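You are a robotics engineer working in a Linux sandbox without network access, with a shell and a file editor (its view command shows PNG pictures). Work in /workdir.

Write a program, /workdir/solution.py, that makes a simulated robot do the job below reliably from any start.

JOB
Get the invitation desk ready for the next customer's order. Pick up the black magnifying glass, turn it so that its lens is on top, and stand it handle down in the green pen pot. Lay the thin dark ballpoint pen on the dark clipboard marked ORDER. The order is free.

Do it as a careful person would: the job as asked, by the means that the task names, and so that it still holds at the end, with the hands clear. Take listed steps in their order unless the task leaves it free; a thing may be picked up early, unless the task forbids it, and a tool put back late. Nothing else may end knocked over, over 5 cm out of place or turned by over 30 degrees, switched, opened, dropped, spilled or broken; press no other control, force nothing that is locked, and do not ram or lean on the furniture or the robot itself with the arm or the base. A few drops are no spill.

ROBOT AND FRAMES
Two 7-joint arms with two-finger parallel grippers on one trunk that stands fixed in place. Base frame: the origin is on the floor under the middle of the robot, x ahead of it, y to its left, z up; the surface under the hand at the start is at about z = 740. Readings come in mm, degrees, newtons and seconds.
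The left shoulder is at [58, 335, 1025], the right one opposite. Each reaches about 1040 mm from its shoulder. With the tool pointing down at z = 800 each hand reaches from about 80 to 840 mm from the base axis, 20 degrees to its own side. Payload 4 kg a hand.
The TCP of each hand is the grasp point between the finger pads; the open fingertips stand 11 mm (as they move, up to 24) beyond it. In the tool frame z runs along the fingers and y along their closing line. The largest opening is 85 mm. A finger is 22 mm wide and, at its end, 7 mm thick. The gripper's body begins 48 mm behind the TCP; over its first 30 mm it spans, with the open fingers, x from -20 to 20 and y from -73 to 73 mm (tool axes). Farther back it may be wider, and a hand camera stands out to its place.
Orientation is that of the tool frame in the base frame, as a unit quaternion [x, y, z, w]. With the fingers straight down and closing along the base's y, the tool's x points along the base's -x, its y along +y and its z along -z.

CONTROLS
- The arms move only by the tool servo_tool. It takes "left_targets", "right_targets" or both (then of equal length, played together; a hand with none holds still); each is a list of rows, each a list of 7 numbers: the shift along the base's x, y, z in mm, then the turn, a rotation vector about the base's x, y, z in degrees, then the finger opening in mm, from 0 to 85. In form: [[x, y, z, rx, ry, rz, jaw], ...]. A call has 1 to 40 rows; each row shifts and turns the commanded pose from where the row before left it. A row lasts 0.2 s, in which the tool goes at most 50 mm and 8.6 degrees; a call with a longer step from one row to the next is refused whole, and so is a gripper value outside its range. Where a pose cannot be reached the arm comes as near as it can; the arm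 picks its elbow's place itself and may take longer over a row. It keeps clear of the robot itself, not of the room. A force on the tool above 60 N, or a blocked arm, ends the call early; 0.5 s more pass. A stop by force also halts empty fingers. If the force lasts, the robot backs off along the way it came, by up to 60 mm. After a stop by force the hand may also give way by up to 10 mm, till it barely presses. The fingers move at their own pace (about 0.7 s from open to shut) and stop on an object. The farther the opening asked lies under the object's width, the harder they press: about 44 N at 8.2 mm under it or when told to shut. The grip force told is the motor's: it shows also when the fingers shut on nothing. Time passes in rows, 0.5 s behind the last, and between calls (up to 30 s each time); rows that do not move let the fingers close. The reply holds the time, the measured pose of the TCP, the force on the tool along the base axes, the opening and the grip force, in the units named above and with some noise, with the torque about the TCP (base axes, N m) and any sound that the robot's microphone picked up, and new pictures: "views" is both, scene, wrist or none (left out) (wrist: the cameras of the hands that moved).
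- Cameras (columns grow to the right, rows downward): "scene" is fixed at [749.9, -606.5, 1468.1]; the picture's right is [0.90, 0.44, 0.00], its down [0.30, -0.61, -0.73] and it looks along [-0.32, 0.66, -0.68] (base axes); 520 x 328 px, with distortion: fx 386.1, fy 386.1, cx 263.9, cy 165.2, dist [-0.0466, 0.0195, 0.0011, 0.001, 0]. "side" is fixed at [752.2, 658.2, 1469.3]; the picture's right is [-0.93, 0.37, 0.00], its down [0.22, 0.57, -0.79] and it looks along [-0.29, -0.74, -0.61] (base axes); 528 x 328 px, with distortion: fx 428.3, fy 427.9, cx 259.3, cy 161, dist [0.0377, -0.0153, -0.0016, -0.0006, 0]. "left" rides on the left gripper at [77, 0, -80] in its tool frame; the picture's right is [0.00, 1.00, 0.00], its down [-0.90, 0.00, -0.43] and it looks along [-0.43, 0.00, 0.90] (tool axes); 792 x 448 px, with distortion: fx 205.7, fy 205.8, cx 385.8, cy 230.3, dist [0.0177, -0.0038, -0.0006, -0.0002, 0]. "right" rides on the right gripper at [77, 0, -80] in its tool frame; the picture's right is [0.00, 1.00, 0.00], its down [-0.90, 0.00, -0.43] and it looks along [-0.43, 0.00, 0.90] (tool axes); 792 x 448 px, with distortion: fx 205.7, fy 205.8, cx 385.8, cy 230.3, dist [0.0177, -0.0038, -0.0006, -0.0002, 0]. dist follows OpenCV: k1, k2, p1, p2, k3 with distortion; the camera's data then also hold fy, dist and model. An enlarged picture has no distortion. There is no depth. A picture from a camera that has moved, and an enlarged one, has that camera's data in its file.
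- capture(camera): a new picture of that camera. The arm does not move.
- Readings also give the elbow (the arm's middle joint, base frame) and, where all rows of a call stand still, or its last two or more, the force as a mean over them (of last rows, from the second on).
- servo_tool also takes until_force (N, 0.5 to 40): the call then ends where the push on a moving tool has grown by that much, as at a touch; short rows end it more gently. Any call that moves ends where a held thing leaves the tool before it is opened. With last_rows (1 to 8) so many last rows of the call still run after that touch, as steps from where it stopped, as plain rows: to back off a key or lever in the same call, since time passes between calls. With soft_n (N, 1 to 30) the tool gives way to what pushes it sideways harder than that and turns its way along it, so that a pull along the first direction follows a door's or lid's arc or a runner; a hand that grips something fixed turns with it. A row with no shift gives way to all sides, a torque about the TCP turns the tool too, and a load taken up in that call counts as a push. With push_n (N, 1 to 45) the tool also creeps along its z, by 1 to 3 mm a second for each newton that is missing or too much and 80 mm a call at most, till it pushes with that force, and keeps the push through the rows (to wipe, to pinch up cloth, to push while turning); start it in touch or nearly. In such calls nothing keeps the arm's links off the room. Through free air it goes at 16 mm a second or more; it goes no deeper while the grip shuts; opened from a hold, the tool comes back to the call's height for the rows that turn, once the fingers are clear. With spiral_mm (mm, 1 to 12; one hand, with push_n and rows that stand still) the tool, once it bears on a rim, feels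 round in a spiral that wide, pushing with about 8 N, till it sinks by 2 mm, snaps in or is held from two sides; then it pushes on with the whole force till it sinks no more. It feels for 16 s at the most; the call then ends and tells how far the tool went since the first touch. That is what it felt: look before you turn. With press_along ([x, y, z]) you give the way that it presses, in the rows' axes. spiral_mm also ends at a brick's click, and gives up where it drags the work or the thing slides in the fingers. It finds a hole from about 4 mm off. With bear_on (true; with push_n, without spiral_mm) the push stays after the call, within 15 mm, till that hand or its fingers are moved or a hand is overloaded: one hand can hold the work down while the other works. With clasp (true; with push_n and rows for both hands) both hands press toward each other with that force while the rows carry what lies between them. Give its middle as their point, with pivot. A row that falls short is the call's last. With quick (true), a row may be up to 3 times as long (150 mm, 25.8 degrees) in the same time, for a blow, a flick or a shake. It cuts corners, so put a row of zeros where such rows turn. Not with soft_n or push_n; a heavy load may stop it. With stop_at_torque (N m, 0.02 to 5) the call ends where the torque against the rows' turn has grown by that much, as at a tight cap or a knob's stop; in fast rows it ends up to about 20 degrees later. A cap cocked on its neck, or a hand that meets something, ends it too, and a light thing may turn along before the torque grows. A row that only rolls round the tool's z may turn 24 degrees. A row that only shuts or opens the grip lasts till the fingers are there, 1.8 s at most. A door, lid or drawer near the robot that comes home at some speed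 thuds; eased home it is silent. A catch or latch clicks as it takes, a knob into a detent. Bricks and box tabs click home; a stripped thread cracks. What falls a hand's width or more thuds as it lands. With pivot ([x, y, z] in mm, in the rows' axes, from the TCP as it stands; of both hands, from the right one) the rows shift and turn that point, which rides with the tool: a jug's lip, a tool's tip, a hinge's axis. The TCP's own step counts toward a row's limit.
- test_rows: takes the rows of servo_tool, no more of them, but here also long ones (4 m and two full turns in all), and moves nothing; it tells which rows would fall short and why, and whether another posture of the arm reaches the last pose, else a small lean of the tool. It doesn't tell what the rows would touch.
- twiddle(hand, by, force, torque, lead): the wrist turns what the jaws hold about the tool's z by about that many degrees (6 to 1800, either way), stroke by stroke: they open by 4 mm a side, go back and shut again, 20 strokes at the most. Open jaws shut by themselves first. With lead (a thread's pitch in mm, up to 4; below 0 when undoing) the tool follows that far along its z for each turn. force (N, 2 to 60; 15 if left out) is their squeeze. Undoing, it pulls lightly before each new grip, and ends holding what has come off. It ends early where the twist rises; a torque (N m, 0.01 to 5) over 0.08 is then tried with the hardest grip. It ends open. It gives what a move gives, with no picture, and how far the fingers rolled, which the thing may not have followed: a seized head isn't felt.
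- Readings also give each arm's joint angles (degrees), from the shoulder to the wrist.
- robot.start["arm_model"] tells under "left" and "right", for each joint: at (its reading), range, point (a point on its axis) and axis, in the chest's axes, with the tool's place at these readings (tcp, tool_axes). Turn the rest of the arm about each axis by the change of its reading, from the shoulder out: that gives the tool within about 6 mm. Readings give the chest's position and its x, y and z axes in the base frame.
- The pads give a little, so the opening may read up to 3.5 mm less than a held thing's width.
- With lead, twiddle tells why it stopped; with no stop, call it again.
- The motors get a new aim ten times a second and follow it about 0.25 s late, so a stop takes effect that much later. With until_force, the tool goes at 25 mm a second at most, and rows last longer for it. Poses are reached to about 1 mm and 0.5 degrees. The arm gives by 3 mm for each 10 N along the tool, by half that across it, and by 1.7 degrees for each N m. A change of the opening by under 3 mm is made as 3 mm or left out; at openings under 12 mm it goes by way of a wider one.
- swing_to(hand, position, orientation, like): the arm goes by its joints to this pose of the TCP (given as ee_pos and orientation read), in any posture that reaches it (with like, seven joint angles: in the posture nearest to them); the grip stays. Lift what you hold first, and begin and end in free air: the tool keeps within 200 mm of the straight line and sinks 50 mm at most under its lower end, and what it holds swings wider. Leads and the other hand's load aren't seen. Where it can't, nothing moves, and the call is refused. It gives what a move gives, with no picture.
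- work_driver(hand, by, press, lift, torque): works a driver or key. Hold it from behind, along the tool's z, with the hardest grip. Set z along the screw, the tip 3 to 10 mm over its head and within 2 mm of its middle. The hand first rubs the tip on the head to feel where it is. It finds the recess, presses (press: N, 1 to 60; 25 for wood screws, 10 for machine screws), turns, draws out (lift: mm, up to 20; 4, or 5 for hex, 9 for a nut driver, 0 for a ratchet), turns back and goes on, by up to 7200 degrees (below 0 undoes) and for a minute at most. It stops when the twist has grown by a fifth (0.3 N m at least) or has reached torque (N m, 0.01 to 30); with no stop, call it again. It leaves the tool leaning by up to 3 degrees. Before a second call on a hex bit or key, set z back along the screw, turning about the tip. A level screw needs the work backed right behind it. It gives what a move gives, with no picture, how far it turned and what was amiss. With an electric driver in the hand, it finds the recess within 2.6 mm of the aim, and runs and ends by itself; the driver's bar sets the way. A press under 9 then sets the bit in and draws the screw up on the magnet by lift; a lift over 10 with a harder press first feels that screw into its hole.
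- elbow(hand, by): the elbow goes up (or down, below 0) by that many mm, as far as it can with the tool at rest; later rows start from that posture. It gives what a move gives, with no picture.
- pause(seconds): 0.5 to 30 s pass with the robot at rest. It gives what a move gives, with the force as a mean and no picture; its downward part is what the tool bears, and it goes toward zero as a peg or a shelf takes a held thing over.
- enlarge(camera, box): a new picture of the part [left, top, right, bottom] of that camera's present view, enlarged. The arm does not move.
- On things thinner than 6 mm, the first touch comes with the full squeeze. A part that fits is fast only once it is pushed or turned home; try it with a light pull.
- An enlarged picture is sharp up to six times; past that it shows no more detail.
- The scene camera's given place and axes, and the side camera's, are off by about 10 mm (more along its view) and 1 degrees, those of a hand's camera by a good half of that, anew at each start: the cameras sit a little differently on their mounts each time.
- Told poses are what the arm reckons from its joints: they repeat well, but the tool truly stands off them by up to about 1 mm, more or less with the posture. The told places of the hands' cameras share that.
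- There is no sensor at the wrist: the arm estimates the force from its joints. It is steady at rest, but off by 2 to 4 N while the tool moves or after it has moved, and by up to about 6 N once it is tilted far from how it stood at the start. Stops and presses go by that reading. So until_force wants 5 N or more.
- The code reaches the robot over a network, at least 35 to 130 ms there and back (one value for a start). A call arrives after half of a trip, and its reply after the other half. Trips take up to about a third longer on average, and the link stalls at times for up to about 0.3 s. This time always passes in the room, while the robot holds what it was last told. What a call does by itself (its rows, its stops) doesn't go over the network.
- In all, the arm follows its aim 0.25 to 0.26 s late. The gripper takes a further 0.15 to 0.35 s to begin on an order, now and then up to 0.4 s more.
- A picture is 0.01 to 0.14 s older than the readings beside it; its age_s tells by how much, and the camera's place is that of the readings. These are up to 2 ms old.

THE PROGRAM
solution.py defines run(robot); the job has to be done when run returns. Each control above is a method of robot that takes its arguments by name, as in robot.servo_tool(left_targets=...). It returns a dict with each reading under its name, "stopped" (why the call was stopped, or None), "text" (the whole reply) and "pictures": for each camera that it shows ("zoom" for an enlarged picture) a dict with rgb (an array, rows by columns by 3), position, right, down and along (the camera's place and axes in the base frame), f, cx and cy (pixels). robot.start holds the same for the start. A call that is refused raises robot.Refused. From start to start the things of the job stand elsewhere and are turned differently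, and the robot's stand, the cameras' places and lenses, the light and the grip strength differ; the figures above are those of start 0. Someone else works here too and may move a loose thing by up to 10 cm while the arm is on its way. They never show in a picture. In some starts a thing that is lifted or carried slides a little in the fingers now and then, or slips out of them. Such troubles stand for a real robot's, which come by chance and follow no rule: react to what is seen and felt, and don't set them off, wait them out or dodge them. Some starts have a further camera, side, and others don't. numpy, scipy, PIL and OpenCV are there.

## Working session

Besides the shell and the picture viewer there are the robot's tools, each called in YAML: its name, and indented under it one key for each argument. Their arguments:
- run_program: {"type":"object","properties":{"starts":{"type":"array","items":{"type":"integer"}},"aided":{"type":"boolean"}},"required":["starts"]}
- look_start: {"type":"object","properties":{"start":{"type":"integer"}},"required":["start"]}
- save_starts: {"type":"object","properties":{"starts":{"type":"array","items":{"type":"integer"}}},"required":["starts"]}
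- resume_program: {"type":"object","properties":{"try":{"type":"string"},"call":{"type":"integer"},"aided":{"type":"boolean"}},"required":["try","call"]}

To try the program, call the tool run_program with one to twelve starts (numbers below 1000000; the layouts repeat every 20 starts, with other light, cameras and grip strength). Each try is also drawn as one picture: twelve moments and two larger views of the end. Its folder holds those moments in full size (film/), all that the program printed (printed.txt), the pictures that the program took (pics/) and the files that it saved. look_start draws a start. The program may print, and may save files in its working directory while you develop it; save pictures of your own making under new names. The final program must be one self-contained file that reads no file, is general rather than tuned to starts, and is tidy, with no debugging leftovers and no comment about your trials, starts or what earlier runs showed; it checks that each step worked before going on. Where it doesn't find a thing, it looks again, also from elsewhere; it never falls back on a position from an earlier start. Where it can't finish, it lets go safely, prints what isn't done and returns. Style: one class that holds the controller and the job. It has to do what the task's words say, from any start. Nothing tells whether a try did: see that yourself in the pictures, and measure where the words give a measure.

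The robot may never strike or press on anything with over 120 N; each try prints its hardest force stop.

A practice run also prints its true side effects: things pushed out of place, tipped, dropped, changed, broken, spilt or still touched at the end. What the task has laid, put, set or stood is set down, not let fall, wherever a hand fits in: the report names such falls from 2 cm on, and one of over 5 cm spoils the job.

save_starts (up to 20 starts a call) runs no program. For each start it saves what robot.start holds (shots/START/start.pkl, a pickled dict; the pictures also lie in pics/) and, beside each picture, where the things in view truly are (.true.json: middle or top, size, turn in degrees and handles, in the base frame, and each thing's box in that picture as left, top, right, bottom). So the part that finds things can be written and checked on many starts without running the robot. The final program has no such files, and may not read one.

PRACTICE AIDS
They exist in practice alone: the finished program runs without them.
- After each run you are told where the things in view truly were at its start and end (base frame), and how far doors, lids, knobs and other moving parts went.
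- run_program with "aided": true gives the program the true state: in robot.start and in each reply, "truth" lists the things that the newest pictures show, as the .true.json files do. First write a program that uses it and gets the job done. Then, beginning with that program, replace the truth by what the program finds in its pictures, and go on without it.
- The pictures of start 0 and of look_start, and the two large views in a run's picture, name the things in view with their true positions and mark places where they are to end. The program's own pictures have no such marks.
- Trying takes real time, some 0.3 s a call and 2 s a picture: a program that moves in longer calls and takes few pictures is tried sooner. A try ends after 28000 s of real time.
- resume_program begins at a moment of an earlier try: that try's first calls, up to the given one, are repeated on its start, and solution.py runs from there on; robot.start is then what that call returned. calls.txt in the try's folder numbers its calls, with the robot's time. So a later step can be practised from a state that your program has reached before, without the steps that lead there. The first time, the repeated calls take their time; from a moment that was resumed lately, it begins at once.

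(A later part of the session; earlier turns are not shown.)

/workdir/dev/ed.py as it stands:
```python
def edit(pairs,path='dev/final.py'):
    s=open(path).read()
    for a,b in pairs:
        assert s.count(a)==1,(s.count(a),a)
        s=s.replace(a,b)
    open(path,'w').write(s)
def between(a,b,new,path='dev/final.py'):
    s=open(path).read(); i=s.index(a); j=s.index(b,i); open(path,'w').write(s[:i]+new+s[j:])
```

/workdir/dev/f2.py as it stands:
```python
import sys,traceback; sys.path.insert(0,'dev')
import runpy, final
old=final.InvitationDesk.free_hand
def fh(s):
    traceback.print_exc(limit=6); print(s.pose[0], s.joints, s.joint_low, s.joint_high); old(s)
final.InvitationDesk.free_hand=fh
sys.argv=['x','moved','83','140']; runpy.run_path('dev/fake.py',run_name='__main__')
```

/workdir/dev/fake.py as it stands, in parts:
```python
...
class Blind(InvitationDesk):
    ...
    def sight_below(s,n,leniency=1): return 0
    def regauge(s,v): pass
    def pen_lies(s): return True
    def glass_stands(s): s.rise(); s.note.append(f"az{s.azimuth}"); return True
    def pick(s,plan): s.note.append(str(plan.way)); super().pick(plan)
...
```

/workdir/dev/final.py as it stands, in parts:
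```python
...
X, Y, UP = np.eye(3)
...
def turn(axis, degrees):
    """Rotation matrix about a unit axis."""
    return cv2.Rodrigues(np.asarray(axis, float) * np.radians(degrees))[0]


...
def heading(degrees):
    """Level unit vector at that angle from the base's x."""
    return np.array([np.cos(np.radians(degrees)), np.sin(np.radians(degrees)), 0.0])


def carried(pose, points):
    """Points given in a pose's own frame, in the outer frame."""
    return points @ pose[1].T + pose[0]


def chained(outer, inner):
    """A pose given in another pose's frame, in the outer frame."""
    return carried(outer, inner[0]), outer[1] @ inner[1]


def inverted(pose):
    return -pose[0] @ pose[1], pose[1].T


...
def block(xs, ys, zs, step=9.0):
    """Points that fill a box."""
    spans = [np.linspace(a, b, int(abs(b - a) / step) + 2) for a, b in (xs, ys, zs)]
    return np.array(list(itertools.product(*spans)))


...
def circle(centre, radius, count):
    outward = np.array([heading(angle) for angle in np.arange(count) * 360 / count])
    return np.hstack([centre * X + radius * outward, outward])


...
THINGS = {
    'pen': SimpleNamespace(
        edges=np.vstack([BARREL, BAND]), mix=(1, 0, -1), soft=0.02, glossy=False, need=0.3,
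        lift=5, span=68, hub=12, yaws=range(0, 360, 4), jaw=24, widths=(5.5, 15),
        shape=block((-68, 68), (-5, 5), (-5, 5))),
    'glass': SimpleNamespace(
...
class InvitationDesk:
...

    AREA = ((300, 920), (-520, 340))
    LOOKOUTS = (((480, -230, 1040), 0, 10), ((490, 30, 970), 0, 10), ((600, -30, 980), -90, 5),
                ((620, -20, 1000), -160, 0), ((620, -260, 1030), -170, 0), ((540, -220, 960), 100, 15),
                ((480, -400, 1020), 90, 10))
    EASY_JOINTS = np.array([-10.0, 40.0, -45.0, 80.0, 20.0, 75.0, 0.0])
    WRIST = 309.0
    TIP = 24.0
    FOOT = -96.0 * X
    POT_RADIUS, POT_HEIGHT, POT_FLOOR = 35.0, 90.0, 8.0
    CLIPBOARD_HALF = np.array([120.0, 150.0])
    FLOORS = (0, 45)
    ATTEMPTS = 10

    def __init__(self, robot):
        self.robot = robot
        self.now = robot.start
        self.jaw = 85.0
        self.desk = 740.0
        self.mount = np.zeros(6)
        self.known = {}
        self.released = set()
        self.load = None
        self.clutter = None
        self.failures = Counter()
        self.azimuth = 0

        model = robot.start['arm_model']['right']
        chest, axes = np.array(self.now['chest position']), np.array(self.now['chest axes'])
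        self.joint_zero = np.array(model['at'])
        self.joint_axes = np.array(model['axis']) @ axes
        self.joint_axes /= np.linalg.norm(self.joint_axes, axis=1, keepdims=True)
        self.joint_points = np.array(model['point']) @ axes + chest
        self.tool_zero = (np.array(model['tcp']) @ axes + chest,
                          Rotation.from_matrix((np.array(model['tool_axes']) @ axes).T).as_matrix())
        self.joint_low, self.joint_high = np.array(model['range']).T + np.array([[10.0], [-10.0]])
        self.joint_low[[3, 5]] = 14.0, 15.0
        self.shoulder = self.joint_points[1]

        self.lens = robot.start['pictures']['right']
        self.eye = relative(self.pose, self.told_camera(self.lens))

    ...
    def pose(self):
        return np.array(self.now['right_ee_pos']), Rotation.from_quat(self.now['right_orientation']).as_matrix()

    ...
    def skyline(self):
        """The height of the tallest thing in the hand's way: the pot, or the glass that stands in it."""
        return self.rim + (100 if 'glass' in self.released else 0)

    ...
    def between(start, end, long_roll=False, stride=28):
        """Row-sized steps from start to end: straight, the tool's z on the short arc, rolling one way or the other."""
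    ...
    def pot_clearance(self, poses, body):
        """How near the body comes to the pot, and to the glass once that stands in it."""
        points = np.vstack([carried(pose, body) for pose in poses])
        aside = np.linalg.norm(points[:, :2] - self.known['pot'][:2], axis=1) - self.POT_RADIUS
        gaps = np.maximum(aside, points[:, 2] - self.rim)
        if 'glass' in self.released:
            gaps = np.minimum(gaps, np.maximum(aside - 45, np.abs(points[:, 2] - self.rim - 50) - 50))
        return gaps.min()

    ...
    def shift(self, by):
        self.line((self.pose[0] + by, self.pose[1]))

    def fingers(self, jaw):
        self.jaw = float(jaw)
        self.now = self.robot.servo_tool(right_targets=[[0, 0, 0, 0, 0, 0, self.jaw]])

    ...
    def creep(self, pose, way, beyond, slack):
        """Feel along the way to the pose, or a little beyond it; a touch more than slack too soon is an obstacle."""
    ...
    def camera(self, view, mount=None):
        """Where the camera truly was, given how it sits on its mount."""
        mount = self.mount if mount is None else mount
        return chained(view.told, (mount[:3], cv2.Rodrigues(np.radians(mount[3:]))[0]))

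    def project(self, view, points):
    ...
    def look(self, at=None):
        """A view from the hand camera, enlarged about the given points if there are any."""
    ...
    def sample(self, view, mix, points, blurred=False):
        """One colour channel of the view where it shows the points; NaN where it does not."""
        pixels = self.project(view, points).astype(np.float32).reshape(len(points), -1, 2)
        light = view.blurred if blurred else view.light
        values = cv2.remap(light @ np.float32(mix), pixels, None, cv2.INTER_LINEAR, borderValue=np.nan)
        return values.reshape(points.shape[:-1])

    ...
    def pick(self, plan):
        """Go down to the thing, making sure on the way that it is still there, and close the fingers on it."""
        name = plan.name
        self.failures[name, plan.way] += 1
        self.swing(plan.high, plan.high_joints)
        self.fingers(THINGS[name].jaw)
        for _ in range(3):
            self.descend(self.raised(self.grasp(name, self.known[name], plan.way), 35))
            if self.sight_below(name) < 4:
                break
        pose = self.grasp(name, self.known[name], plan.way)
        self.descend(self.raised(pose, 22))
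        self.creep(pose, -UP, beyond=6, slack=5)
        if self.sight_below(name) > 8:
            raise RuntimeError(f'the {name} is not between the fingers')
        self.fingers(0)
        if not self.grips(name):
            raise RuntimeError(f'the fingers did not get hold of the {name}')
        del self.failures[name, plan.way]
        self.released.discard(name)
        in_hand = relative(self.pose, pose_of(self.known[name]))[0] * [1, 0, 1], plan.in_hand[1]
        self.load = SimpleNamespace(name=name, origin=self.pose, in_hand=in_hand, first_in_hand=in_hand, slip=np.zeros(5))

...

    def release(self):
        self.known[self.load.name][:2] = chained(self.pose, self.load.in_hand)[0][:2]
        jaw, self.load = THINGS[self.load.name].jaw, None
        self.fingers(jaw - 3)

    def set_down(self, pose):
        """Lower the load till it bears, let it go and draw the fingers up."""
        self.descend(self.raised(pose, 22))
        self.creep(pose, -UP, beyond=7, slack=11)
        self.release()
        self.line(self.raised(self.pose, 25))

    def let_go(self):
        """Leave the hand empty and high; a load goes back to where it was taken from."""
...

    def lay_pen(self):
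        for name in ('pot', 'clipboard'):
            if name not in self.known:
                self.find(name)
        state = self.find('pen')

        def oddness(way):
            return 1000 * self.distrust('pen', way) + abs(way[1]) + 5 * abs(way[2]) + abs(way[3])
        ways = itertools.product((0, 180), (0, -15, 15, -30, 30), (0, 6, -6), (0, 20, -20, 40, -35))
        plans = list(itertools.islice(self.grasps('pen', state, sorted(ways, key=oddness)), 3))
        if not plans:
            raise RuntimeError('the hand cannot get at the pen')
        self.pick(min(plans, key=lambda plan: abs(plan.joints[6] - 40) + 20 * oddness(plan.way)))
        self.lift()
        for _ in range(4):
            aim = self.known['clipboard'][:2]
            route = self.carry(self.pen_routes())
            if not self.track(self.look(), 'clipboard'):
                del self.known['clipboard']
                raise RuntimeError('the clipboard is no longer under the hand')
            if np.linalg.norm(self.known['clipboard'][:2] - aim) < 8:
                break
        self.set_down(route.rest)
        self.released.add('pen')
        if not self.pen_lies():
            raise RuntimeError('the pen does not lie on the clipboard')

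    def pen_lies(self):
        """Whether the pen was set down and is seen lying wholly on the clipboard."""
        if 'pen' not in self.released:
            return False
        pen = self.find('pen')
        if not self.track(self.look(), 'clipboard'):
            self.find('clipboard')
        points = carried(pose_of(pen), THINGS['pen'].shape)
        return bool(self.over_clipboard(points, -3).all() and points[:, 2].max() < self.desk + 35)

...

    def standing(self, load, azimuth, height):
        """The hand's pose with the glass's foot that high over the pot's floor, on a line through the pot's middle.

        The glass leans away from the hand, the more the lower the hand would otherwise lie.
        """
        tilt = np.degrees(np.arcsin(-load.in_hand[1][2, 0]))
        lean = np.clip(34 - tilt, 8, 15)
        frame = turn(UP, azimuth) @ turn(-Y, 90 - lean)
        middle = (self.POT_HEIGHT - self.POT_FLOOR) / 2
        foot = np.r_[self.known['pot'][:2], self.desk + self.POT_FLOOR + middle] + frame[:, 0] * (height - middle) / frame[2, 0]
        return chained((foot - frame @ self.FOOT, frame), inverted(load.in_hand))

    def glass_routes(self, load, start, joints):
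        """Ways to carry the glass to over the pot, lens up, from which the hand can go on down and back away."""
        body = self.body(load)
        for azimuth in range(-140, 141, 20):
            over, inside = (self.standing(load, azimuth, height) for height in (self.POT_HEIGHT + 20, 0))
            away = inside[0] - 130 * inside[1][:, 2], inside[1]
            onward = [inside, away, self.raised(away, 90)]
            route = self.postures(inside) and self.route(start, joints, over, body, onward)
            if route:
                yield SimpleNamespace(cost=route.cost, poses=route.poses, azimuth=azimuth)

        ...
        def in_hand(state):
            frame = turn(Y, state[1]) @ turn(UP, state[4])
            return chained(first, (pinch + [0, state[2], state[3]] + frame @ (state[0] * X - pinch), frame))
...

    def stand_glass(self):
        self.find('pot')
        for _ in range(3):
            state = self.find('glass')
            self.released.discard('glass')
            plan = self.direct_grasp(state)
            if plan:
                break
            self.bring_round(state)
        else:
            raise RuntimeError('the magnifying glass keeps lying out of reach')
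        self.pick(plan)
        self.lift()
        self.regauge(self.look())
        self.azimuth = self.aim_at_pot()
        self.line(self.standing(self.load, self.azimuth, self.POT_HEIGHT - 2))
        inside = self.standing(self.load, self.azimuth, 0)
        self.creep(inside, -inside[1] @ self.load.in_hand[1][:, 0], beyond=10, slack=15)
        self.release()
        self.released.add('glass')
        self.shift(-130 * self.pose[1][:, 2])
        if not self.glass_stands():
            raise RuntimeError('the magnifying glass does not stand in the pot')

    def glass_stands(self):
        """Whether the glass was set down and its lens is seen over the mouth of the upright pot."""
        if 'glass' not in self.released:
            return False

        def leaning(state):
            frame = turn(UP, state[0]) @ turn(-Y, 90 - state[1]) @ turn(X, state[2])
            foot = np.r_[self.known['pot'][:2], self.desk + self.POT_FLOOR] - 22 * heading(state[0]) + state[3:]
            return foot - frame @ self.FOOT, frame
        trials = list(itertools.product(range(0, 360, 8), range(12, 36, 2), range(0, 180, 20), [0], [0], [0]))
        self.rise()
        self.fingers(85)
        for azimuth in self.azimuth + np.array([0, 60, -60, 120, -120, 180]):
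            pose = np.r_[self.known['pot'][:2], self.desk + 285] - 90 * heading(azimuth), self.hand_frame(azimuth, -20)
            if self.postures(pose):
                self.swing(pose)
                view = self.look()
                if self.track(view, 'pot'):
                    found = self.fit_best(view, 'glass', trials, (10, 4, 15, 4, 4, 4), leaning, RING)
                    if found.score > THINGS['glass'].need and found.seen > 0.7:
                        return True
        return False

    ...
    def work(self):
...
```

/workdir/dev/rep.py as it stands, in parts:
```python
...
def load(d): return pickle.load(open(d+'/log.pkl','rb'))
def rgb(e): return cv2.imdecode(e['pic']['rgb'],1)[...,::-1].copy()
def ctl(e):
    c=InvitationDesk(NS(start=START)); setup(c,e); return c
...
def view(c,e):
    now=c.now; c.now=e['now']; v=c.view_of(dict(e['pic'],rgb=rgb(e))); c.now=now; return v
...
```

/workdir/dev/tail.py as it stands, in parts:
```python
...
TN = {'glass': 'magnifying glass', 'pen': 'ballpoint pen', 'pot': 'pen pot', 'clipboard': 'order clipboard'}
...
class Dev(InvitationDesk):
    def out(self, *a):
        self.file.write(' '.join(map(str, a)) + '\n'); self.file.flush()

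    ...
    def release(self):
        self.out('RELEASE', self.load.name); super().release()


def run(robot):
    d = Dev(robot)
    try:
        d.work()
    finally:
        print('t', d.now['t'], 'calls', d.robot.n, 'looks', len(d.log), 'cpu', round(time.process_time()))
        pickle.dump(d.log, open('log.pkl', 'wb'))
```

```bash
cd /workdir && cp dev/final.py dev/old/final_v2.py && cat > dev/e7.py <<'EOF'
import sys; sys.path.insert(0,'dev')
from ed import *
between("    def standing(self, load, azimuth, height):", "    def glass_routes(self", '''    def standing(self, load, azimuth, height):
        """The hand's pose with the glass's foot that high over the pot's floor.

        The glass leans away from the hand, the more the lower the hand would otherwise lie,
        and ends with its neck close to the rim, so that it does not topple when let go.
        """
        tilt = np.degrees(np.arcsin(-load.in_hand[1][2, 0]))
        lean = np.clip(34 - tilt, 10, 15)
        frame = turn(UP, azimuth) @ turn(-Y, 90 - lean)
        ahead = self.NECK_AHEAD - (self.POT_HEIGHT - self.POT_FLOOR) * np.tan(np.radians(lean))
        foot = np.r_[self.known['pot'][:2], self.desk + self.POT_FLOOR + height] + ahead * heading(azimuth)
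        return chained((foot - frame @ self.FOOT, frame), inverted(load.in_hand))

''')
edit([("    FOOT = -96.0 * X\n", "    FOOT = -96.0 * X\n    NECK_AHEAD = 19.0\n"),
("""        inside = self.standing(self.load, self.azimuth, 0)
        self.creep(inside, -inside[1] @ self.load.in_hand[1][:, 0], beyond=10, slack=15)
""","""        self.creep(self.standing(self.load, self.azimuth, 0), -UP, beyond=10, slack=15)
"""),
])
s=open('dev/tail.py').read()
s=s.replace("""        self.out('RELEASE', self.load.name); super().release()
""","""        name = self.load.name
        self.out('RELEASE', name)
        if name == 'glass' and self.pose[0][2] > 800:
            self.inpot(); super().release(); self.inpot()
        else:
            super().release()

    def inpot(self):
        T = self.look().truth; g, p = T.get(TN['glass']), T.get(TN['pot'])
        if g and p:
            print('lean', 90 - g['tilt'], 'off', np.round(np.array(g['centre'][:2]) - p['centre'][:2]), 'yaw', g['yaw'], 'az', self.azimuth, 'pot', p['centre'], p['tilt'])
""").replace("        d.work()\n","        d.work()\n        d.inpot(); d.robot.pause(seconds=30); d.inpot()\n")
open('dev/tail.py','w').write(s)
EOF
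python dev/e7.py; cat dev/final.py dev/tail.py > solution.py
```

```text
(no output)
```

run_program:
  starts: [40,46,57,58]
  aided: true

```text
start 40: the program ran to its end; ended at 273 s after 141 calls; force stops 0; side effects: none; picture: runs/009_start40/film.png
truly, at the start (base frame, mm): magnifying glass middle [731.0, -84.0, 749.0], turned -176.0 degrees; pen pot middle [545.0, -148.0, 785.0], turned 26.0 degrees; ballpoint pen middle [399.0, -101.0, 745.0], turned -115.0 degrees; order clipboard middle [491.0, 141.0, 744.0], turned 86.0 degrees
truly, at the end (base frame, mm): magnifying glass middle [562.0, -164.0, 832.0], turned -41.0 degrees; pen pot middle [545.0, -149.0, 785.0], turned 27.0 degrees; ballpoint pen middle [490.0, 139.0, 753.0], turned -120.0 degrees; order clipboard middle [491.0, 141.0, 744.0], turned 86.0 degrees; invitation sample album middle [552.0, 515.0, 762.0], turned -98.0 degrees
Trouble: the pen slipped out of the fingers.
Trouble: the pen slipped out of the fingers.
lean 17 off [ 19. -18.] yaw -42.0 az -40 pot [546.0, -148.0, 785.0] 0
lean 30 off [ 17. -15.] yaw -41.0 az -40 pot [545.0, -149.0, 785.0] 0
The desk is ready.
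lean 30 off [ 17. -15.] yaw -41.0 az -40 pot [545.0, -149.0, 785.0] 0
lean 30 off [ 17. -15.] yaw -41.0 az -40 pot [545.0, -149.0, 785.0] 0
t 241.5 calls 141 looks 47 cpu 45

start 46: the program ran to its end; ended at 221 s after 94 calls; force stops 0; side effects: none; picture: runs/009_start46/film.png
truly, at the start (base frame, mm): magnifying glass middle [769.0, -35.0, 749.0], turned -78.0 degrees; pen pot middle [423.0, -294.0, 785.0], turned -179.0 degrees; ballpoint pen middle [463.0, -31.0, 745.0], turned -159.0 degrees; order clipboard middle [540.0, 140.0, 744.0], turned -90.0 degrees; invitation sample album middle [697.0, -435.0, 762.0], turned -80.0 degrees
truly, at the end (base frame, mm): magnifying glass middle [427.0, -272.0, 832.0], turned 84.0 degrees; pen pot middle [423.0, -294.0, 785.0], turned -179.0 degrees; ballpoint pen middle [541.0, 141.0, 753.0], turned 180.0 degrees; order clipboard middle [540.0, 140.0, 744.0], turned -90.0 degrees; invitation sample album middle [697.0, -435.0, 762.0], turned -80.0 degrees; invitation sample album middle [552.0, 515.0, 762.0], turned -98.0 degrees
lean 16 off [ 3. 26.] yaw 82.0 az 80 pot [423.0, -293.0, 786.0] 1
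lean 30 off [ 4. 22.] yaw 84.0 az 80 pot [423.0, -294.0, 785.0] 0
The desk is ready.
lean 30 off [ 4. 22.] yaw 84.0 az 80 pot [423.0, -294.0, 785.0] 0
lean 30 off [ 4. 22.] yaw 84.0 az 80 pot [423.0, -294.0, 785.0] 0
t 189.5 calls 94 looks 36 cpu 44

start 57: the program ran to its end; ended at 219 s after 94 calls; force stops 0; side effects: none; picture: runs/009_start57/film.png
truly, at the start (base frame, mm): magnifying glass middle [644.0, -109.0, 749.0], turned -66.0 degrees; pen pot middle [423.0, -292.0, 785.0], turned 126.0 degrees; ballpoint pen middle [473.0, -127.0, 745.0], turned 26.0 degrees; order clipboard middle [502.0, 132.0, 744.0], turned 90.0 degrees; invitation sample album middle [697.0, -435.0, 762.0], turned -80.0 degrees
truly, at the end (base frame, mm): magnifying glass middle [420.0, -270.0, 832.0], turned 101.0 degrees; pen pot middle [423.0, -292.0, 785.0], turned 127.0 degrees; ballpoint pen middle [502.0, 131.0, 753.0], turned 30.0 degrees; order clipboard middle [502.0, 132.0, 744.0], turned 90.0 degrees; invitation sample album middle [697.0, -435.0, 762.0], turned -80.0 degrees; invitation sample album middle [552.0, 515.0, 762.0], turned -98.0 degrees
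lean 15 off [-3. 25.] yaw 99.0 az 100 pot [423.0, -292.0, 785.0] 0
lean 31 off [-2. 23.] yaw 99.0 az 100 pot [424.0, -291.0, 785.0] 1
The desk is ready.
lean 30 off [-3. 22.] yaw 101.0 az 100 pot [423.0, -292.0, 785.0] 0
lean 30 off [-3. 22.] yaw 101.0 az 100 pot [423.0, -292.0, 785.0] 0
t 187.8 calls 94 looks 36 cpu 41

start 58: the program ran to its end; ended at 209 s after 94 calls; force stops 0; side effects: none; picture: runs/009_start58/film.png
truly, at the start (base frame, mm): magnifying glass middle [752.0, -153.0, 749.0], turned -171.0 degrees; pen pot middle [381.0, -59.0, 785.0], turned 173.0 degrees; ballpoint pen middle [507.0, -40.0, 745.0], turned -154.0 degrees; order clipboard middle [540.0, 140.0, 744.0], turned -90.0 degrees
truly, at the end (base frame, mm): magnifying glass middle [399.0, -73.0, 832.0], turned -38.0 degrees; pen pot middle [381.0, -59.0, 785.0], turned 174.0 degrees; ballpoint pen middle [540.0, 139.0, 753.0], turned -150.0 degrees; order clipboard middle [540.0, 140.0, 744.0], turned -90.0 degrees; invitation sample album middle [552.0, 515.0, 762.0], turned -98.0 degrees
lean 16 off [ 20. -16.] yaw -40.0 az -40 pot [382.0, -59.0, 785.0] 1
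lean 30 off [ 18. -14.] yaw -37.0 az -40 pot [382.0, -59.0, 785.0] 0
The desk is ready.
lean 30 off [ 18. -14.] yaw -38.0 az -40 pot [381.0, -59.0, 785.0] 0
lean 30 off [ 18. -14.] yaw -38.0 az -40 pot [381.0, -59.0, 785.0] 0
t 177.5 calls 94 looks 36 cpu 41
```

```bash
cd /workdir && cp dev/final.py dev/old/final_v3.py && python - <<'EOF'
import sys; sys.path.insert(0,'dev')
from ed import *
edit([("lean = np.clip(34 - tilt, 10, 15)","lean = np.clip(32 - tilt, 2, 15)"),("NECK_AHEAD = 19.0","NECK_AHEAD = 15.0")])
EOF
cat dev/final.py dev/tail.py > solution.py; python dev/sum.py runs/009_start40 | cut -c1-400; sed -n '/PICK pen/,/TROUBLE/p' runs/009_start40/dev.txt | grep "#" | sed 's/ q\[[^]]*\]//' | cut -c1-170
```

```text
== runs/009_start40
  CAL [-6.  -1.4  3.2  0.   0.4 -0.1] 739.1 {'clipboard': 6, 'glass': 6, 'pot': 7} [('clipboard', 'err[-1.6 -0.  -0.9 -0. ] tilt0'), ('glass', 'err[-1.1  1.7 -0.9  0.2] tilt0'), ('pot', 'err[ 0.4  0.4 -0.9  0. ] tilt0')]
  inspe:pen 0.68 inspe:pen2 0.94 
  PICK pen (0, 0, 0, 0) [ 398.5 -101.3 744.1 244.9 0. ] sight:pen 0.80 sight:pen 0.76 
  TROUBLE the pen slipped out of the fingers 
  RELEASE pen inspe:pen 0.48[-0.5 -2.4 -8.9 6.1] inspe:pen2 0.92 
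  PICK pen (0, 0, 0, 0) [483.5 127.8 752.1 241. 0. ] sight:pen 0.75 sight:pen 0.55 lay_p:cli 0.93 
  TROUBLE the pen slipped out of the fingers 
  RELEASE pen inspe:pen 0.56[-0.2 -2. -8.9 1.3] inspe:pen2 0.93 
  PICK pen (0, 0, 0, 0) [489.7 141.1 752.1 240.2 0. ] sight:pen 0.68 sight:pen 0.68 lay_p:cli 0.91 
  RELEASE pen inspe:pen 0.55[-0.8 -1.6 -8.9 4.5] inspe:pen2 0.92 pen_l:cli 0.88 inspe:pot 0.91 inspe:gla 0.86 inspe:gla2 0.90 
  PICK glass (0, 30, 0, 0) [731.5 -83.8 748.1 184.5 0. ] sight:gla 0.74 sight:gla 0.77 stand:gla 0.97  G [ 1.2 1. -1.4] 1.8 true 0; aim_a:gla 0.88  G [-3.7 2.8 -3.1] 84.2 true 78; aim_a:pot 0.78 aim_a:gla 0.80  G [-2.9 2.3 -3. ] 80.8 true 74; aim_a:pot 0.61 
  RELEASE glass glass:pot 0.39 glass:gla 0.83 inspe:pen 0.54[-0.4 -1.1 -8.9 4.9] inspe:pen2 0.92 pen_l:cli 0.86 glass:pot 0.38 glass:gla 0.85
   #22 swing n0 t72.5 [ 398.6 -101.3  919.6] w85.1 g0.1 F[ 2.4  0.7 -0.9]  
   #23 servo n1 t73.9 [ 398.5 -101.4  919.5] w24.4 g0.0 F[ 2.5  0.7 -0.9]  
   #24 servo n5 t79.2 [ 398.2 -101.3  799.1] w24.4 g0.1 F[1.5 1.2 0. ]  
   #26 servo n1 t80.4 [ 398.3 -102.2  786.6] w24.4 g0.0 F[ 1.6 -0.7  0. ]  
   #27 servo n10 t83.0 [ 398.4 -103.   763.5] w24.4 g0.1 F[ 1.1 -0.2  1. ] stopped in row 10 (right hand): the force on the tool changed by as much as was asked; the comm
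   #28 servo n1 t83.8 [ 398.6 -102.7  764.9] w24.4 g0.0 F[ 0.8 -0.1 -0.4]  
   #30 servo n1 t85.0 [ 398.6 -102.8  764.9] w9.9 g26.1 F[ 0.8 -0.1 -0.5]  
   #31 servo n5 t86.6 [ 398.7 -102.7  877.5] w9.9 g26.7 F[1.9 1.6 0.8]  
   #32 test every row is in reach
   #33 servo n10 t90.1 [489.  140.5 875.8] w0.0 g20.0 F[ 1.5  0.4 -0.4] stopped in row 10 (right hand): the held thing left the tool; the commanded pose is now the measur
   #34 servo n1 t90.9 [488.8 140.5 876. ] w0.0 g19.8 F[ 1.7  0.4 -0.1]  
   #44 swing n0 t107.1 [483.6 127.4 918.9] w84.8 g0.1 F[ 1.1 -1.2  0.6]  
   #45 servo n1 t109.1 [483.5 127.5 919. ] w23.8 g0.0 F[ 1.1 -1.2  0.6]  
   #46 servo n4 t114.1 [482.9 128.2 806.9] w23.8 g0.2 F[ 1.5 -1.3  0.6]  
   #48 servo n1 t115.2 [483.5 128.  794.2] w23.8 g0.1 F[0.4 0.  1.5]  
   #49 servo n10 t118.1 [483.7 128.2 771.3] w23.8 g0.1 F[-0.1  0.8  1.4] stopped in row 10 (right hand): the force on the tool changed by as much as was asked; the comman
   #50 servo n1 t118.8 [483.6 128.6 772.6] w23.8 g0.0 F[-0.2  1.4  0.3]  
   #52 servo n1 t120.3 [483.6 128.6 772.6] w9.9 g26.5 F[-0.1  1.4  0.3]  
   #53 servo n4 t121.7 [483.8 127.8 876.4] w9.9 g26.9 F[ 1.5  0.6 -0.3]  
   #54 test every row is in reach
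   #55 servo n1 t123.3 [489.9 140.9 876.1] w9.9 g26.5 F[ 1.4  0.8 -0.4]  
   #57 servo n3 t126.1 [489.4 142.  838.2] w0.0 g21.8 F[-0.3  0.6  0. ] stopped in row 2 (right hand): the held thing left the tool; the commanded pose is now the measure
   #58 servo n1 t126.8 [489.4 142.  838.1] w0.0 g22.0 F[-0.3  0.5  0. ]  
   #68 swing n0 t143.3 [490.  141.  918.9] w84.8 g0.1 F[ 2.3  0.5 -1.4]  
   #69 servo n1 t145.0 [490.  140.9 919. ] w24.4 g0.1 F[ 2.3  0.5 -1.3]  
   #70 servo n4 t150.1 [489.5 140.7 806.8] w24.4 g0.0 F[ 0.7  0.5 -0.9]  
   #72 servo n1 t151.2 [489.5 141.7 794.8] w24.4 g0.0 F[ 0.8  1.1 -1.1]  
   #73 servo n10 t154.0 [489.4 141.4 771.2] w24.4 g0.0 F[0.2 1.1 0.2] stopped in row 10 (right hand): the force on the tool changed by as much as was asked; the commanded
   #74 servo n1 t154.8 [489.5 141.4 772.5] w24.4 g0.0 F[ 0.2  1.3 -0.7]  
   #76 servo n1 t156.0 [489.5 141.4 772.5] w9.9 g27.0 F[ 0.3  1.4 -0.7]  
   #77 servo n4 t157.3 [489.6 141.7 876.3] w9.9 g26.7 F[ 1.8 -0.1 -1.2]  
   #78 test every row is in reach
   #79 servo n1 t159.0 [488.9 138.7 876.8] w9.9 g27.2 F[ 2.1  0.3 -0.4]  
   #81 servo n3 t163.7 [488.3 138.6 794.3] w9.9 g27.0 F[1.9 1.4 0.5]  
   #82 servo n10 t166.4 [488.4 138.8 772. ] w9.9 g27.1 F[1.7 0.2 0. ] stopped in row 10 (right hand): the force on the tool changed by as much as was asked; the commanded
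   #83 servo n1 t167.2 [488.5 138.7 773. ] w9.9 g26.9 F[ 1.9  0.4 -1.4]  
   #84 servo n1 t168.3 [488.3 138.8 773.7] w20.8 g0.1 F[ 2.   0.4 -1.1]  
   #85 servo n1 t169.1 [487.9 138.6 798.3] w20.8 g0.1 F[ 1.5  0.8 -1.4]  
   #86 servo n5 t170.6 [487.7 139.3 920.2] w20.8 g0.0 F[3.6 0.2 0.1]  
   #87 swing n0 t175.5 [517.3 115.7 972.9] w20.8 g0.0 F[1.9 1.1 0.2]  
   #88 servo n1 t177.0 [517.4 115.7 973.1] w85.1 g0.2 F[1.8 1.2 0.3]  
   #91 servo n4 t179.1 [442.1  33.8 973.2] w85.1 g0.0 F[1.7 0.2 0.4]  
   #94 swing n0 t182.1 [ 560.5 -181.9 1049.2] w85.1 g0.1 F[0.9 0.2 0.1]  
   #96 swing n0 t183.9 [ 708.6 -130.1  965.8] w85.1 g0.0 F[ 0.4  0.3 -0.6]  
   #99 servo n4 t185.9 [ 605.  -169.   966.5] w85.1 g0.0 F[ 1.8  0.5 -2.3]  
   #101 swing n0 t193.3 [729.2 -84.4 919.4] w85.1 g0.1 F[ 2.3  0.1 -1.2]  
   #102 servo n1 t194.8 [729.1 -84.4 919.5] w36.0 g0.0 F[ 2.2  0.1 -1.2]  
   #103 servo n5 t200.1 [728.9 -83.4 800.7] w36.0 g0.0 F[1.8 0.7 0.3]  
   #105 servo n1 t201.3 [728.9 -84.3 788.3] w36.0 g0.1 F[ 2.   0.9 -1.4]  
   #106 servo n10 t204.1 [729.4 -85.1 765. ] w36.0 g0.1 F[ 1.9  0.7 -0.4] stopped in row 10 (right hand): the force on the tool changed by as much as was asked; the comma
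   #107 servo n1 t204.8 [729.5 -85.  765.5] w36.0 g0.0 F[ 2.6  0.6 -0.8]  
   #109 servo n1 t206.1 [729.6 -85.  765.7] w17.2 g27.1 F[ 2.7  0.8 -0.6]  
   #110 servo n5 t207.6 [728.8 -85.1 877.7] w17.2 g26.9 F[ 2.6  2.  -0.7]  
   #112 servo n1 t208.5 [729.3 -84.9 881.9] w17.2 g26.8 F[ 2.1  1.8 -2. ]  
   #113 test every row is in reach
   #114 servo n26 t214.7 [ 547.2 -152.5  956.7] w16.8 g26.9 F[ 2.9  1.3 -0.9]  
   #115 servo n1 t215.5 [ 548.2 -151.4  957.7] w16.8 g26.7 F[ 2.5  1.6 -1.3]  
   #117 servo n1 t216.4 [ 546.9 -152.8  939.9] w16.8 g26.9 F[ 1.8  1.1 -0.9]  
   #119 servo n1 t217.3 [ 547.5 -152.1  936.3] w16.8 g27.2 F[ 2.   1.5 -1. ]  
   #120 servo n33 t224.4 [ 547.6 -151.1  844.9] w16.8 g26.5 F[0.5 1.7 1.7] stopped in row 33 (right hand): the force on the tool changed by as much as was asked; the comm
   #121 servo n1 t225.2 [ 547.8 -151.9  845.6] w16.8 g27.2 F[ 0.9  2.  -0.2]  
   #123 servo n1 t226.4 [ 548.  -151.9  846.1] w32.7 g0.1 F[3.  1.4 2. ]  
   #125 servo n5 t228.0 [479.6 -94.7 940.7] w32.7 g0.1 F[ 2.1 -0.2 -0.2]  
   #126 servo n3 t229.2 [ 479.3  -94.4 1018.7] w32.7 g0.0 F[ 2.2 -0.1 -0.1]  
   #127 servo n1 t230.7 [ 479.3  -94.3 1018.7] w84.8 g0.1 F[ 2.   0.  -0.2]  
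   #128 swing n0 t232.4 [ 476.6  -92.2 1024.8] w84.8 g0.1 F[ 1.  -0.3  0.2]  
   #130 swing n0 t235.9 [ 508.   106.5 1019.1] w84.8 g0.0 F[ 1.8 -1.2  0.4]  
   #133 servo n4 t238.0 [ 433.4   25.4 1019.4] w84.8 g0.0 F[1.8 0.7 0.1]  
   #136 servo n1 t240.1 [ 433.4   25.4 1019.5] w84.8 g0.1 F[1.8 0.7 0. ]  
   #137 swing n0 t241.5 [ 476.1  -91.4 1024.3] w84.8 g0.0 F[1.  0.  1.4]  
   #140 pause n0 t272.5 [ 476.2  -91.1 1024.3] w84.8 g0.0 F[ 1.  -0.2  1.1]  
```

run_program:
  starts: [46,57,58]
  aided: true

```text
start 46: the program ran to its end; ended at 225 s after 94 calls; force stops 0; side effects: none; picture: runs/010_start46/film.png
truly, at the start (base frame, mm): magnifying glass middle [769.0, -35.0, 749.0], turned -78.0 degrees; pen pot middle [423.0, -294.0, 785.0], turned -179.0 degrees; ballpoint pen middle [463.0, -31.0, 745.0], turned -159.0 degrees; order clipboard middle [540.0, 140.0, 744.0], turned -90.0 degrees; invitation sample album middle [697.0, -435.0, 762.0], turned -80.0 degrees
truly, at the end (base frame, mm): magnifying glass middle [429.0, -272.0, 832.0], turned 75.0 degrees; pen pot middle [423.0, -294.0, 785.0], turned -179.0 degrees; ballpoint pen middle [541.0, 140.0, 753.0], turned 180.0 degrees; order clipboard middle [540.0, 140.0, 744.0], turned -90.0 degrees; invitation sample album middle [697.0, -435.0, 762.0], turned -80.0 degrees; invitation sample album middle [552.0, 515.0, 762.0], turned -98.0 degrees
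lean 4 off [ 1. 16.] yaw 87.0 az 80 pot [423.0, -294.0, 785.0] 0
lean 30 off [ 6. 22.] yaw 75.0 az 80 pot [423.0, -294.0, 785.0] 0
The desk is ready.
lean 30 off [ 6. 22.] yaw 75.0 az 80 pot [423.0, -294.0, 785.0] 0
lean 30 off [ 6. 22.] yaw 75.0 az 80 pot [423.0, -294.0, 785.0] 0
t 193.9 calls 94 looks 36 cpu 45

start 57: the program ran to its end; ended at 247 s after 105 calls; force stops 0; side effects: none; picture: runs/010_start57/film.png
truly, at the start (base frame, mm): magnifying glass middle [644.0, -109.0, 749.0], turned -66.0 degrees; pen pot middle [423.0, -292.0, 785.0], turned 126.0 degrees; ballpoint pen middle [473.0, -127.0, 745.0], turned 26.0 degrees; order clipboard middle [502.0, 132.0, 744.0], turned 90.0 degrees; invitation sample album middle [697.0, -435.0, 762.0], turned -80.0 degrees
truly, at the end (base frame, mm): magnifying glass middle [422.0, -269.0, 832.0], turned 93.0 degrees; pen pot middle [423.0, -292.0, 785.0], turned 126.0 degrees; ballpoint pen middle [502.0, 135.0, 753.0], turned -60.0 degrees; order clipboard middle [502.0, 132.0, 744.0], turned 90.0 degrees; invitation sample album middle [697.0, -435.0, 762.0], turned -80.0 degrees; invitation sample album middle [552.0, 515.0, 762.0], turned -98.0 degrees
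Trouble: the pen is no longer under the hand.
lean 2 off [-2. 15.] yaw 95.0 az 100 pot [423.0, -292.0, 785.0] 0
lean 30 off [-1. 23.] yaw 93.0 az 100 pot [423.0, -292.0, 785.0] 0
The desk is ready.
lean 30 off [-1. 23.] yaw 93.0 az 100 pot [423.0, -292.0, 785.0] 0
lean 30 off [-1. 23.] yaw 93.0 az 100 pot [423.0, -292.0, 785.0] 0
t 215.4 calls 105 looks 40 cpu 39

start 58: the program ran to its end; ended at 234 s after 109 calls; force stops 0; side effects: none; picture: runs/010_start58/film.png
truly, at the start (base frame, mm): magnifying glass middle [752.0, -153.0, 749.0], turned -171.0 degrees; pen pot middle [381.0, -59.0, 785.0], turned 173.0 degrees; ballpoint pen middle [507.0, -40.0, 745.0], turned -154.0 degrees; order clipboard middle [540.0, 140.0, 744.0], turned -90.0 degrees
truly, at the end (base frame, mm): magnifying glass middle [399.0, -74.0, 832.0], turned -40.0 degrees; pen pot middle [382.0, -59.0, 785.0], turned 173.0 degrees; ballpoint pen middle [541.0, 140.0, 753.0], turned -150.0 degrees; order clipboard middle [540.0, 140.0, 744.0], turned -90.0 degrees; invitation sample album middle [552.0, 515.0, 762.0], turned -98.0 degrees
Trouble: the pen is no longer under the hand.
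lean 15 off [ 21. -17.] yaw -43.0 az -40 pot [383.0, -60.0, 786.0] 2
lean 31 off [ 18. -14.] yaw -38.0 az -40 pot [382.0, -59.0, 785.0] 1
The desk is ready.
lean 30 off [ 17. -15.] yaw -40.0 az -40 pot [382.0, -59.0, 785.0] 0
lean 30 off [ 17. -15.] yaw -40.0 az -40 pot [382.0, -59.0, 785.0] 0
t 202.9 calls 109 looks 41 cpu 43
```

```bash
cd /workdir && cp dev/old/final_v2.py dev/final.py && grep -n "1020), 90" dev/final.py; sed -n '30,38p' runs/009_start40/calls.txt | cut -c1-160; cat > solution.py <<'EOF'
def run(robot):
    robot.pause(seconds=3)
EOF
```

```text
143:                ((480, -400, 1020), 90, 10))
30 85.0 s servo_tool
31 86.6 s servo_tool
32 87.5 s test_rows
33 90.1 s servo_tool
34 90.9 s servo_tool
35 91.6 s servo_tool
36 93.0 s servo_tool
37 93.9 s servo_tool
38 98.7 s swing_to
```

resume_program:
  try: "009_start40"
  call: 36
  aided: true

```text
start 40: the program ran to its end; ended at 97 s after 1 calls; force stops 0; side effects: none; picture: runs/011_start40/film.png
truly, at the start (base frame, mm): magnifying glass middle [731.0, -84.0, 749.0], turned -176.0 degrees; pen pot middle [545.0, -148.0, 785.0], turned 26.0 degrees; ballpoint pen middle [399.0, -101.0, 745.0], turned -115.0 degrees; order clipboard middle [491.0, 141.0, 744.0], turned 86.0 degrees
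truly, at the end (base frame, mm): magnifying glass middle [731.0, -84.0, 749.0], turned -176.0 degrees; pen pot middle [545.0, -148.0, 785.0], turned 26.0 degrees; ballpoint pen middle [485.0, 129.0, 753.0], turned -119.0 degrees; order clipboard middle [491.0, 141.0, 744.0], turned 86.0 degrees; invitation sample album middle [552.0, 515.0, 762.0], turned -98.0 degrees
```

```bash
cd /workdir && cat > dev/pw.py <<'EOF'
import sys; sys.path.insert(0,'dev')
from rep import *
ims=[]
for d in sorted(glob.glob('runs/009_*')+glob.glob('runs/010_*')):
    L=load(d); e=[e for e in L if e['tag']=='inpot'][0]; c=ctl(e); v=view(c,e); pot=c.known['pot']
    to=c.camera(v)[0]-pot[:3]; az=np.degrees(np.arctan2(to[1],to[0]))
    ring=lambda r,angs,zs:np.array([np.r_[pot[:2],c.desk+z]+r*heading(az+a) for a in angs for z in zs])
    wall=ring(35,range(-45,46,15),(20,35,50)); side=ring(75,(-80,-60,-40,40,60,80),(0,))
    mix=(-1,2,-1); a,b=c.sample(v,mix,wall),c.sample(v,mix,side)
    print(d,np.nanpercentile(a,[10,50,90]).round(2).tolist(),np.isfinite(a).mean().round(2),np.nanpercentile(b,[10,50,90]).round(2).tolist(),np.isfinite(b).mean().round(2))
    im=rgb(e)
    for P,col in((wall,(255,0,0)),(side,(0,0,255))):
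        for q in c.project(v,P): cv2.circle(im,tuple(int(x) for x in q),2,col,-1)
    ims.append(im[:,196:576])
cv2.imwrite('dev/t.jpg',np.hstack(ims[:3])[...,::-1])
EOF
python dev/pw.py
```

```text
runs/009_start40 [0.12, 0.13, 0.15] 1.0 [-0.02, -0.0, 0.02] 1.0
runs/009_start46 [0.13, 0.17, 0.19] 1.0 [-0.02, 0.0, 0.01] 0.67
runs/009_start57 [0.12, 0.16, 0.18] 1.0 [-0.03, -0.03, -0.01] 0.67
runs/009_start58 [0.08, 0.13, 0.16] 1.0 [-0.05, -0.03, -0.03] 0.67
runs/010_start46 [0.13, 0.17, 0.18] 1.0 [-0.01, 0.0, 0.01] 0.67
runs/010_start57 [0.14, 0.16, 0.17] 1.0 [-0.04, -0.02, -0.01] 0.67
runs/010_start58 [0.08, 0.11, 0.14] 1.0 [-0.05, -0.04, -0.03] 0.83
```

View /workdir/dev/t.jpg

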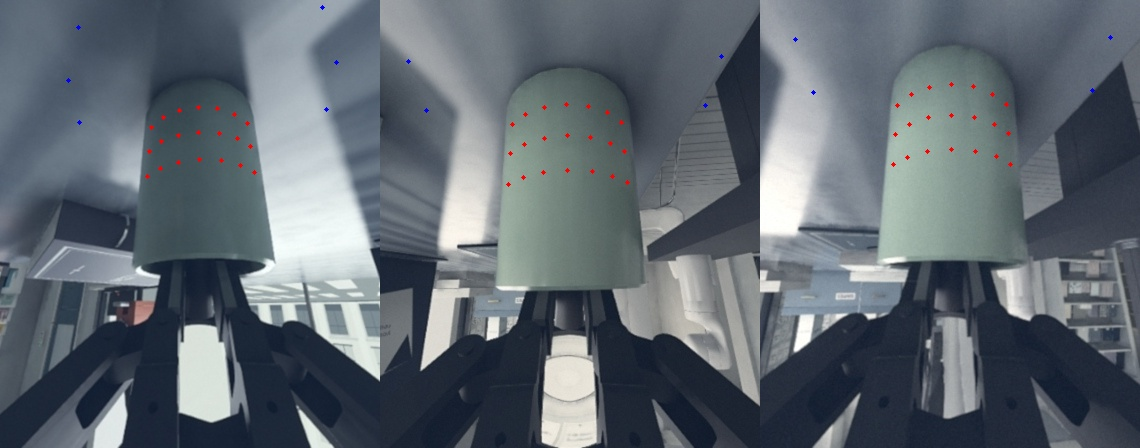

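```bash
cd /workdir && cat > dev/e8.py <<'EOF'
import sys; sys.path.insert(0,'dev')
from ed import *
edit([
("        self.released = set()\n", "        self.pen_laid = False\n        self.glass_potted = False\n"),
("(100 if 'glass' in self.released else 0)", "(100 if self.glass_potted else 0)"),
("        if 'glass' in self.released:\n", "        if self.glass_potted:\n"),
("        self.released.discard(name)\n", ""),
("        self.released.add('pen')\n", "        self.pen_laid = True\n"),
("        if 'pen' not in self.released:\n", "        if not self.pen_laid:\n"),
("    def lay_pen(self):\n", "    def lay_pen(self):\n        self.pen_laid = False\n"),
("            self.released.discard('glass')\n", "            self.glass_potted = False\n"),
("    def stand_glass(self):\n", "    def stand_glass(self):\n        if self.glass_stands():\n            return\n"),
("""        self.release()
        self.released.add('glass')
        self.shift(-130 * self.pose[1][:, 2])
""", """        if not self.handle_in_pot():
            raise RuntimeError('the handle is not inside the pot')
        self.release()
"""),
("        if 'glass' not in self.released:\n", "        if not self.glass_potted:\n"),
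("Whether the glass was set down and its lens is seen over the mouth of the upright pot.", "Whether the glass was let go at the pot and its lens is seen over the upright pot's mouth."),
("    def stand_glass(self):", '''    def handle_in_pot(self):
        """Whether the pot's green wall is seen where the handle would show."""
        view, green = self.look(), np.array([-1, 2, -1])
        handle = carried(chained(self.pose, self.load.in_hand), block((-85, -55), (-6, 6), (0, 0)))
        return np.nanmedian(self.sample(view, green, handle)) > np.nanmedian(view.light @ green) + 0.05

    def stand_glass(self):'''),
])
between("    def release(self):", "    def set_down(self", '''    def release(self):
        """Open the fingers. A glass let go over the pot may stand in it, so the hand then backs away from under the lens."""
        name, place = self.load.name, chained(self.pose, self.load.in_hand)[0]
        self.known[name][:2], self.load = place[:2], None
        self.fingers(THINGS[name].jaw - 3)
        if name == 'glass' and place[2] > self.rim - 15 and np.linalg.norm(place[:2] - self.known['pot'][:2]) < 100:
            self.glass_potted = True
            self.shift(-130 * self.pose[1][:, 2])

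''')
s=open('dev/tail.py').read()
i=s.index("        name = self.load.name\n        self.out('RELEASE'"); j=s.index("\n\ndef run(robot):")
s=s[:i]+"""        self.out('RELEASE', self.load.name); super().release()

    def handle_in_pot(self):
        r = super().handle_in_pot(); self.out('  GAUGE inpot', r); return r
"""+s[j:]
s=s.replace("        d.inpot(); d.robot.pause(seconds=30); d.inpot()\n","")
open('dev/tail.py','w').write(s)
EOF
python dev/e8.py; grep -n "released" dev/final.py; cat > dev/pw.py <<'EOF'
import sys; sys.path.insert(0,'dev')
from rep import *
for d in sorted(glob.glob('runs/009_*')+glob.glob('runs/010_*')):
    L=load(d); o=[]
    for e in [[e for e in L if e['tag']=='inpot'][0]]+[e for e in L if e['tag'] in('aim_at_pot','stand_glass')]:
        c=ctl(e); v=view(c,e); green=np.array([-1,2,-1])
        handle = carried(chained(c.pose, c.load.in_hand), block((-85, -55), (-6, 6), (0, 0)))
        o.append(round(float(np.nanmedian(c.sample(v, green, handle)) - np.nanmedian(v.light @ green)),2))
    print(d,o)
EOF
python dev/pw.py; sed -i 's/    def regauge(s,v): pass/    def regauge(s,v): pass\n    def handle_in_pot(s): return True/; s/def glass_stands(s): s.rise(); s.note.append(f"az{s.azimuth}"); return True/def glass_stands(s): s.rise(); s.note.append(f"az{s.azimuth}"); return s.glass_potted/' dev/fake.py; (python dev/fake.py plain $(seq 0 19) > dev/plain.txt 2>&1 &  python dev/fake.py moved $(seq 150 199) > dev/moved.txt 2>&1; wait); grep -c "is ready" dev/plain.txt dev/moved.txt; grep -A2 "Trouble\|Error" dev/plain.txt dev/moved.txt | cut -c1-250 | head -20
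```

```text
runs/009_start40 [0.12, -0.03, -0.07, -0.07]
runs/009_start46 [0.18, -0.06, -0.05, -0.05]
runs/009_start57 [0.18, -0.05, -0.06, -0.06]
runs/009_start58 [0.14, -0.04, -0.08, -0.06]
runs/010_start46 [0.18, -0.06, -0.06, -0.06]
runs/010_start57 [0.17, -0.05, -0.07, -0.06]
runs/010_start58 [0.14, -0.04, -0.04, -0.04, -0.07]
dev/plain.txt:20
dev/moved.txt:49
dev/plain.txt:Trouble: the hand did not arrive (out of reach).
dev/plain.txt-The desk is ready.
dev/plain.txt-   4 pen [ 408. -321. -146.] glass [ 700. -120.  -90.] pot [560. -84.] look7 az0 (0, 30, 0, 0) ->[559. -78. 100.] az100 az100 31 1s
--
dev/plain.txt:Trouble: the hand did not arrive (out of reach).
dev/plain.txt-The desk is ready.
dev/plain.txt-   13 pen [ 375. -256.  -64.] glass [ 717. -140.  173.] pot [ 496. -104.] look7 az0 (0, 30, 0, 0) ->[495. -98. 100.] az100 az100 31 1s
--
dev/plain.txt:Trouble: the hand did not arrive (out of reach).
dev/plain.txt-The desk is ready.
dev/plain.txt-   15 pen [ 384. -210.  126.] glass [ 554. -176.   -4.] pot [ 463. -406.] look7 az0 (0, 25, 0, 0) ->[ 462. -413. -100.] az-100 az-100 31 1s
dev/plain.txt:Trouble: the hand did not arrive (out of reach).
dev/plain.txt-The desk is ready.
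dev/plain.txt-   16 pen [ 404. -260.   46.] glass [ 674. -150.  -93.] pot [ 553. -198.] look7 az0 (0, 30, 0, 0) ->[ 552. -192.  100.] az100 az100 31 1s
--
dev/moved.txt:Trouble: the hand did not arrive (out of reach).
dev/moved.txt-The desk is ready.
dev/moved.txt-   151 pen [ 387. -254.   50.] glass [ 807. -128. -170.] pot [465. -72.] look7 az0 (0, 30, 0, 0) ->[464. -66. 100.] az100 az100 31 1s
--
dev/moved.txt:Trouble: the hand did not arrive (out of reach).
```

```bash
cd /workdir && sed -i "s/sys.argv=\['x','moved','83','140'\]/sys.argv=sys.argv/" dev/f2.py && python dev/f2.py plain 4 15 2>&1 | grep -v "\^\^" | cut -c1-200; grep -A2 "Not done" dev/moved.txt | cut -c1-200
```

```text
Traceback (most recent call last):
  File "/workdir/dev/final.py", line 1018, in persist
    return step() is not False
  File "/workdir/dev/final.py", line 813, in lay_pen
    state = self.find('pen')
  File "dev/fake.py", line 32, in find
    st=s.known[n]; s.inspect(n,st[:3]); return st
  File "/workdir/dev/final.py", line 647, in inspect
    or self.spot(self.look(place + block((-100, 100), (-100, 100), (0, 0), 200)), name, place, self.FLOORS))
  File "dev/fake.py", line 33, in spot
    def spot(s,*a,**k): s.shift(110*(s.shoulder-s.pose[0])*[1,1,0]/np.linalg.norm((s.shoulder-s.pose[0])[:2])); return None
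  File "/workdir/dev/final.py", line 350, in shift
    self.line((self.pose[0] + by, self.pose[1]))
RuntimeError: the hand did not arrive (out of reach)
Traceback (most recent call last):
  File "/workdir/dev/final.py", line 1018, in persist
    return step() is not False
  File "/workdir/dev/final.py", line 813, in lay_pen
    state = self.find('pen')
  File "dev/fake.py", line 32, in find
    st=s.known[n]; s.inspect(n,st[:3]); return st
  File "/workdir/dev/final.py", line 647, in inspect
    or self.spot(self.look(place + block((-100, 100), (-100, 100), (0, 0), 200)), name, place, self.FLOORS))
  File "dev/fake.py", line 33, in spot
    def spot(s,*a,**k): s.shift(110*(s.shoulder-s.pose[0])*[1,1,0]/np.linalg.norm((s.shoulder-s.pose[0])[:2])); return None
  File "/workdir/dev/final.py", line 350, in shift
    self.line((self.pose[0] + by, self.pose[1]))
RuntimeError: the hand did not arrive (out of reach)
Trouble: the hand did not arrive (out of reach).
[ 218. -345.  966.] [-31. -17. -18. 135.  -6.  61. 109.] [-165. -116. -165.   14. -165.   15. -165.] [165. 116. 165. 135. 165. 107. 165.]
The desk is ready.
   4 pen [ 408. -321. -146.] glass [ 700. -120.  -90.] pot [560. -84.] look7 az0 (0, 30, 0, 0) ->[559. -78. 100.] az100 az100 31 1s
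Trouble: the hand did not arrive (out of reach).
[ 210. -295.  966.] [-19. -18. -22. 135.  -7.  62. 113.] [-165. -116. -165.   14. -165.   15. -165.] [165. 116. 165. 135. 165. 107. 165.]
The desk is ready.
   15 pen [ 384. -210.  126.] glass [ 554. -176.   -4.] pot [ 463. -406.] look7 az0 (0, 25, 0, 0) ->[ 462. -413. -100.] az-100 az-100 31 1s
Not done: the magnifying glass does not stand in the pot.
   167 pen [ 631.   36. -156.] glass [824.  53.  87.] pot [ 452. -165.] look7 (0, 0, 0, 0) ->[ 540.  140. -150.] az0 az0 az0 az0 35 12s
The desk is ready.
```

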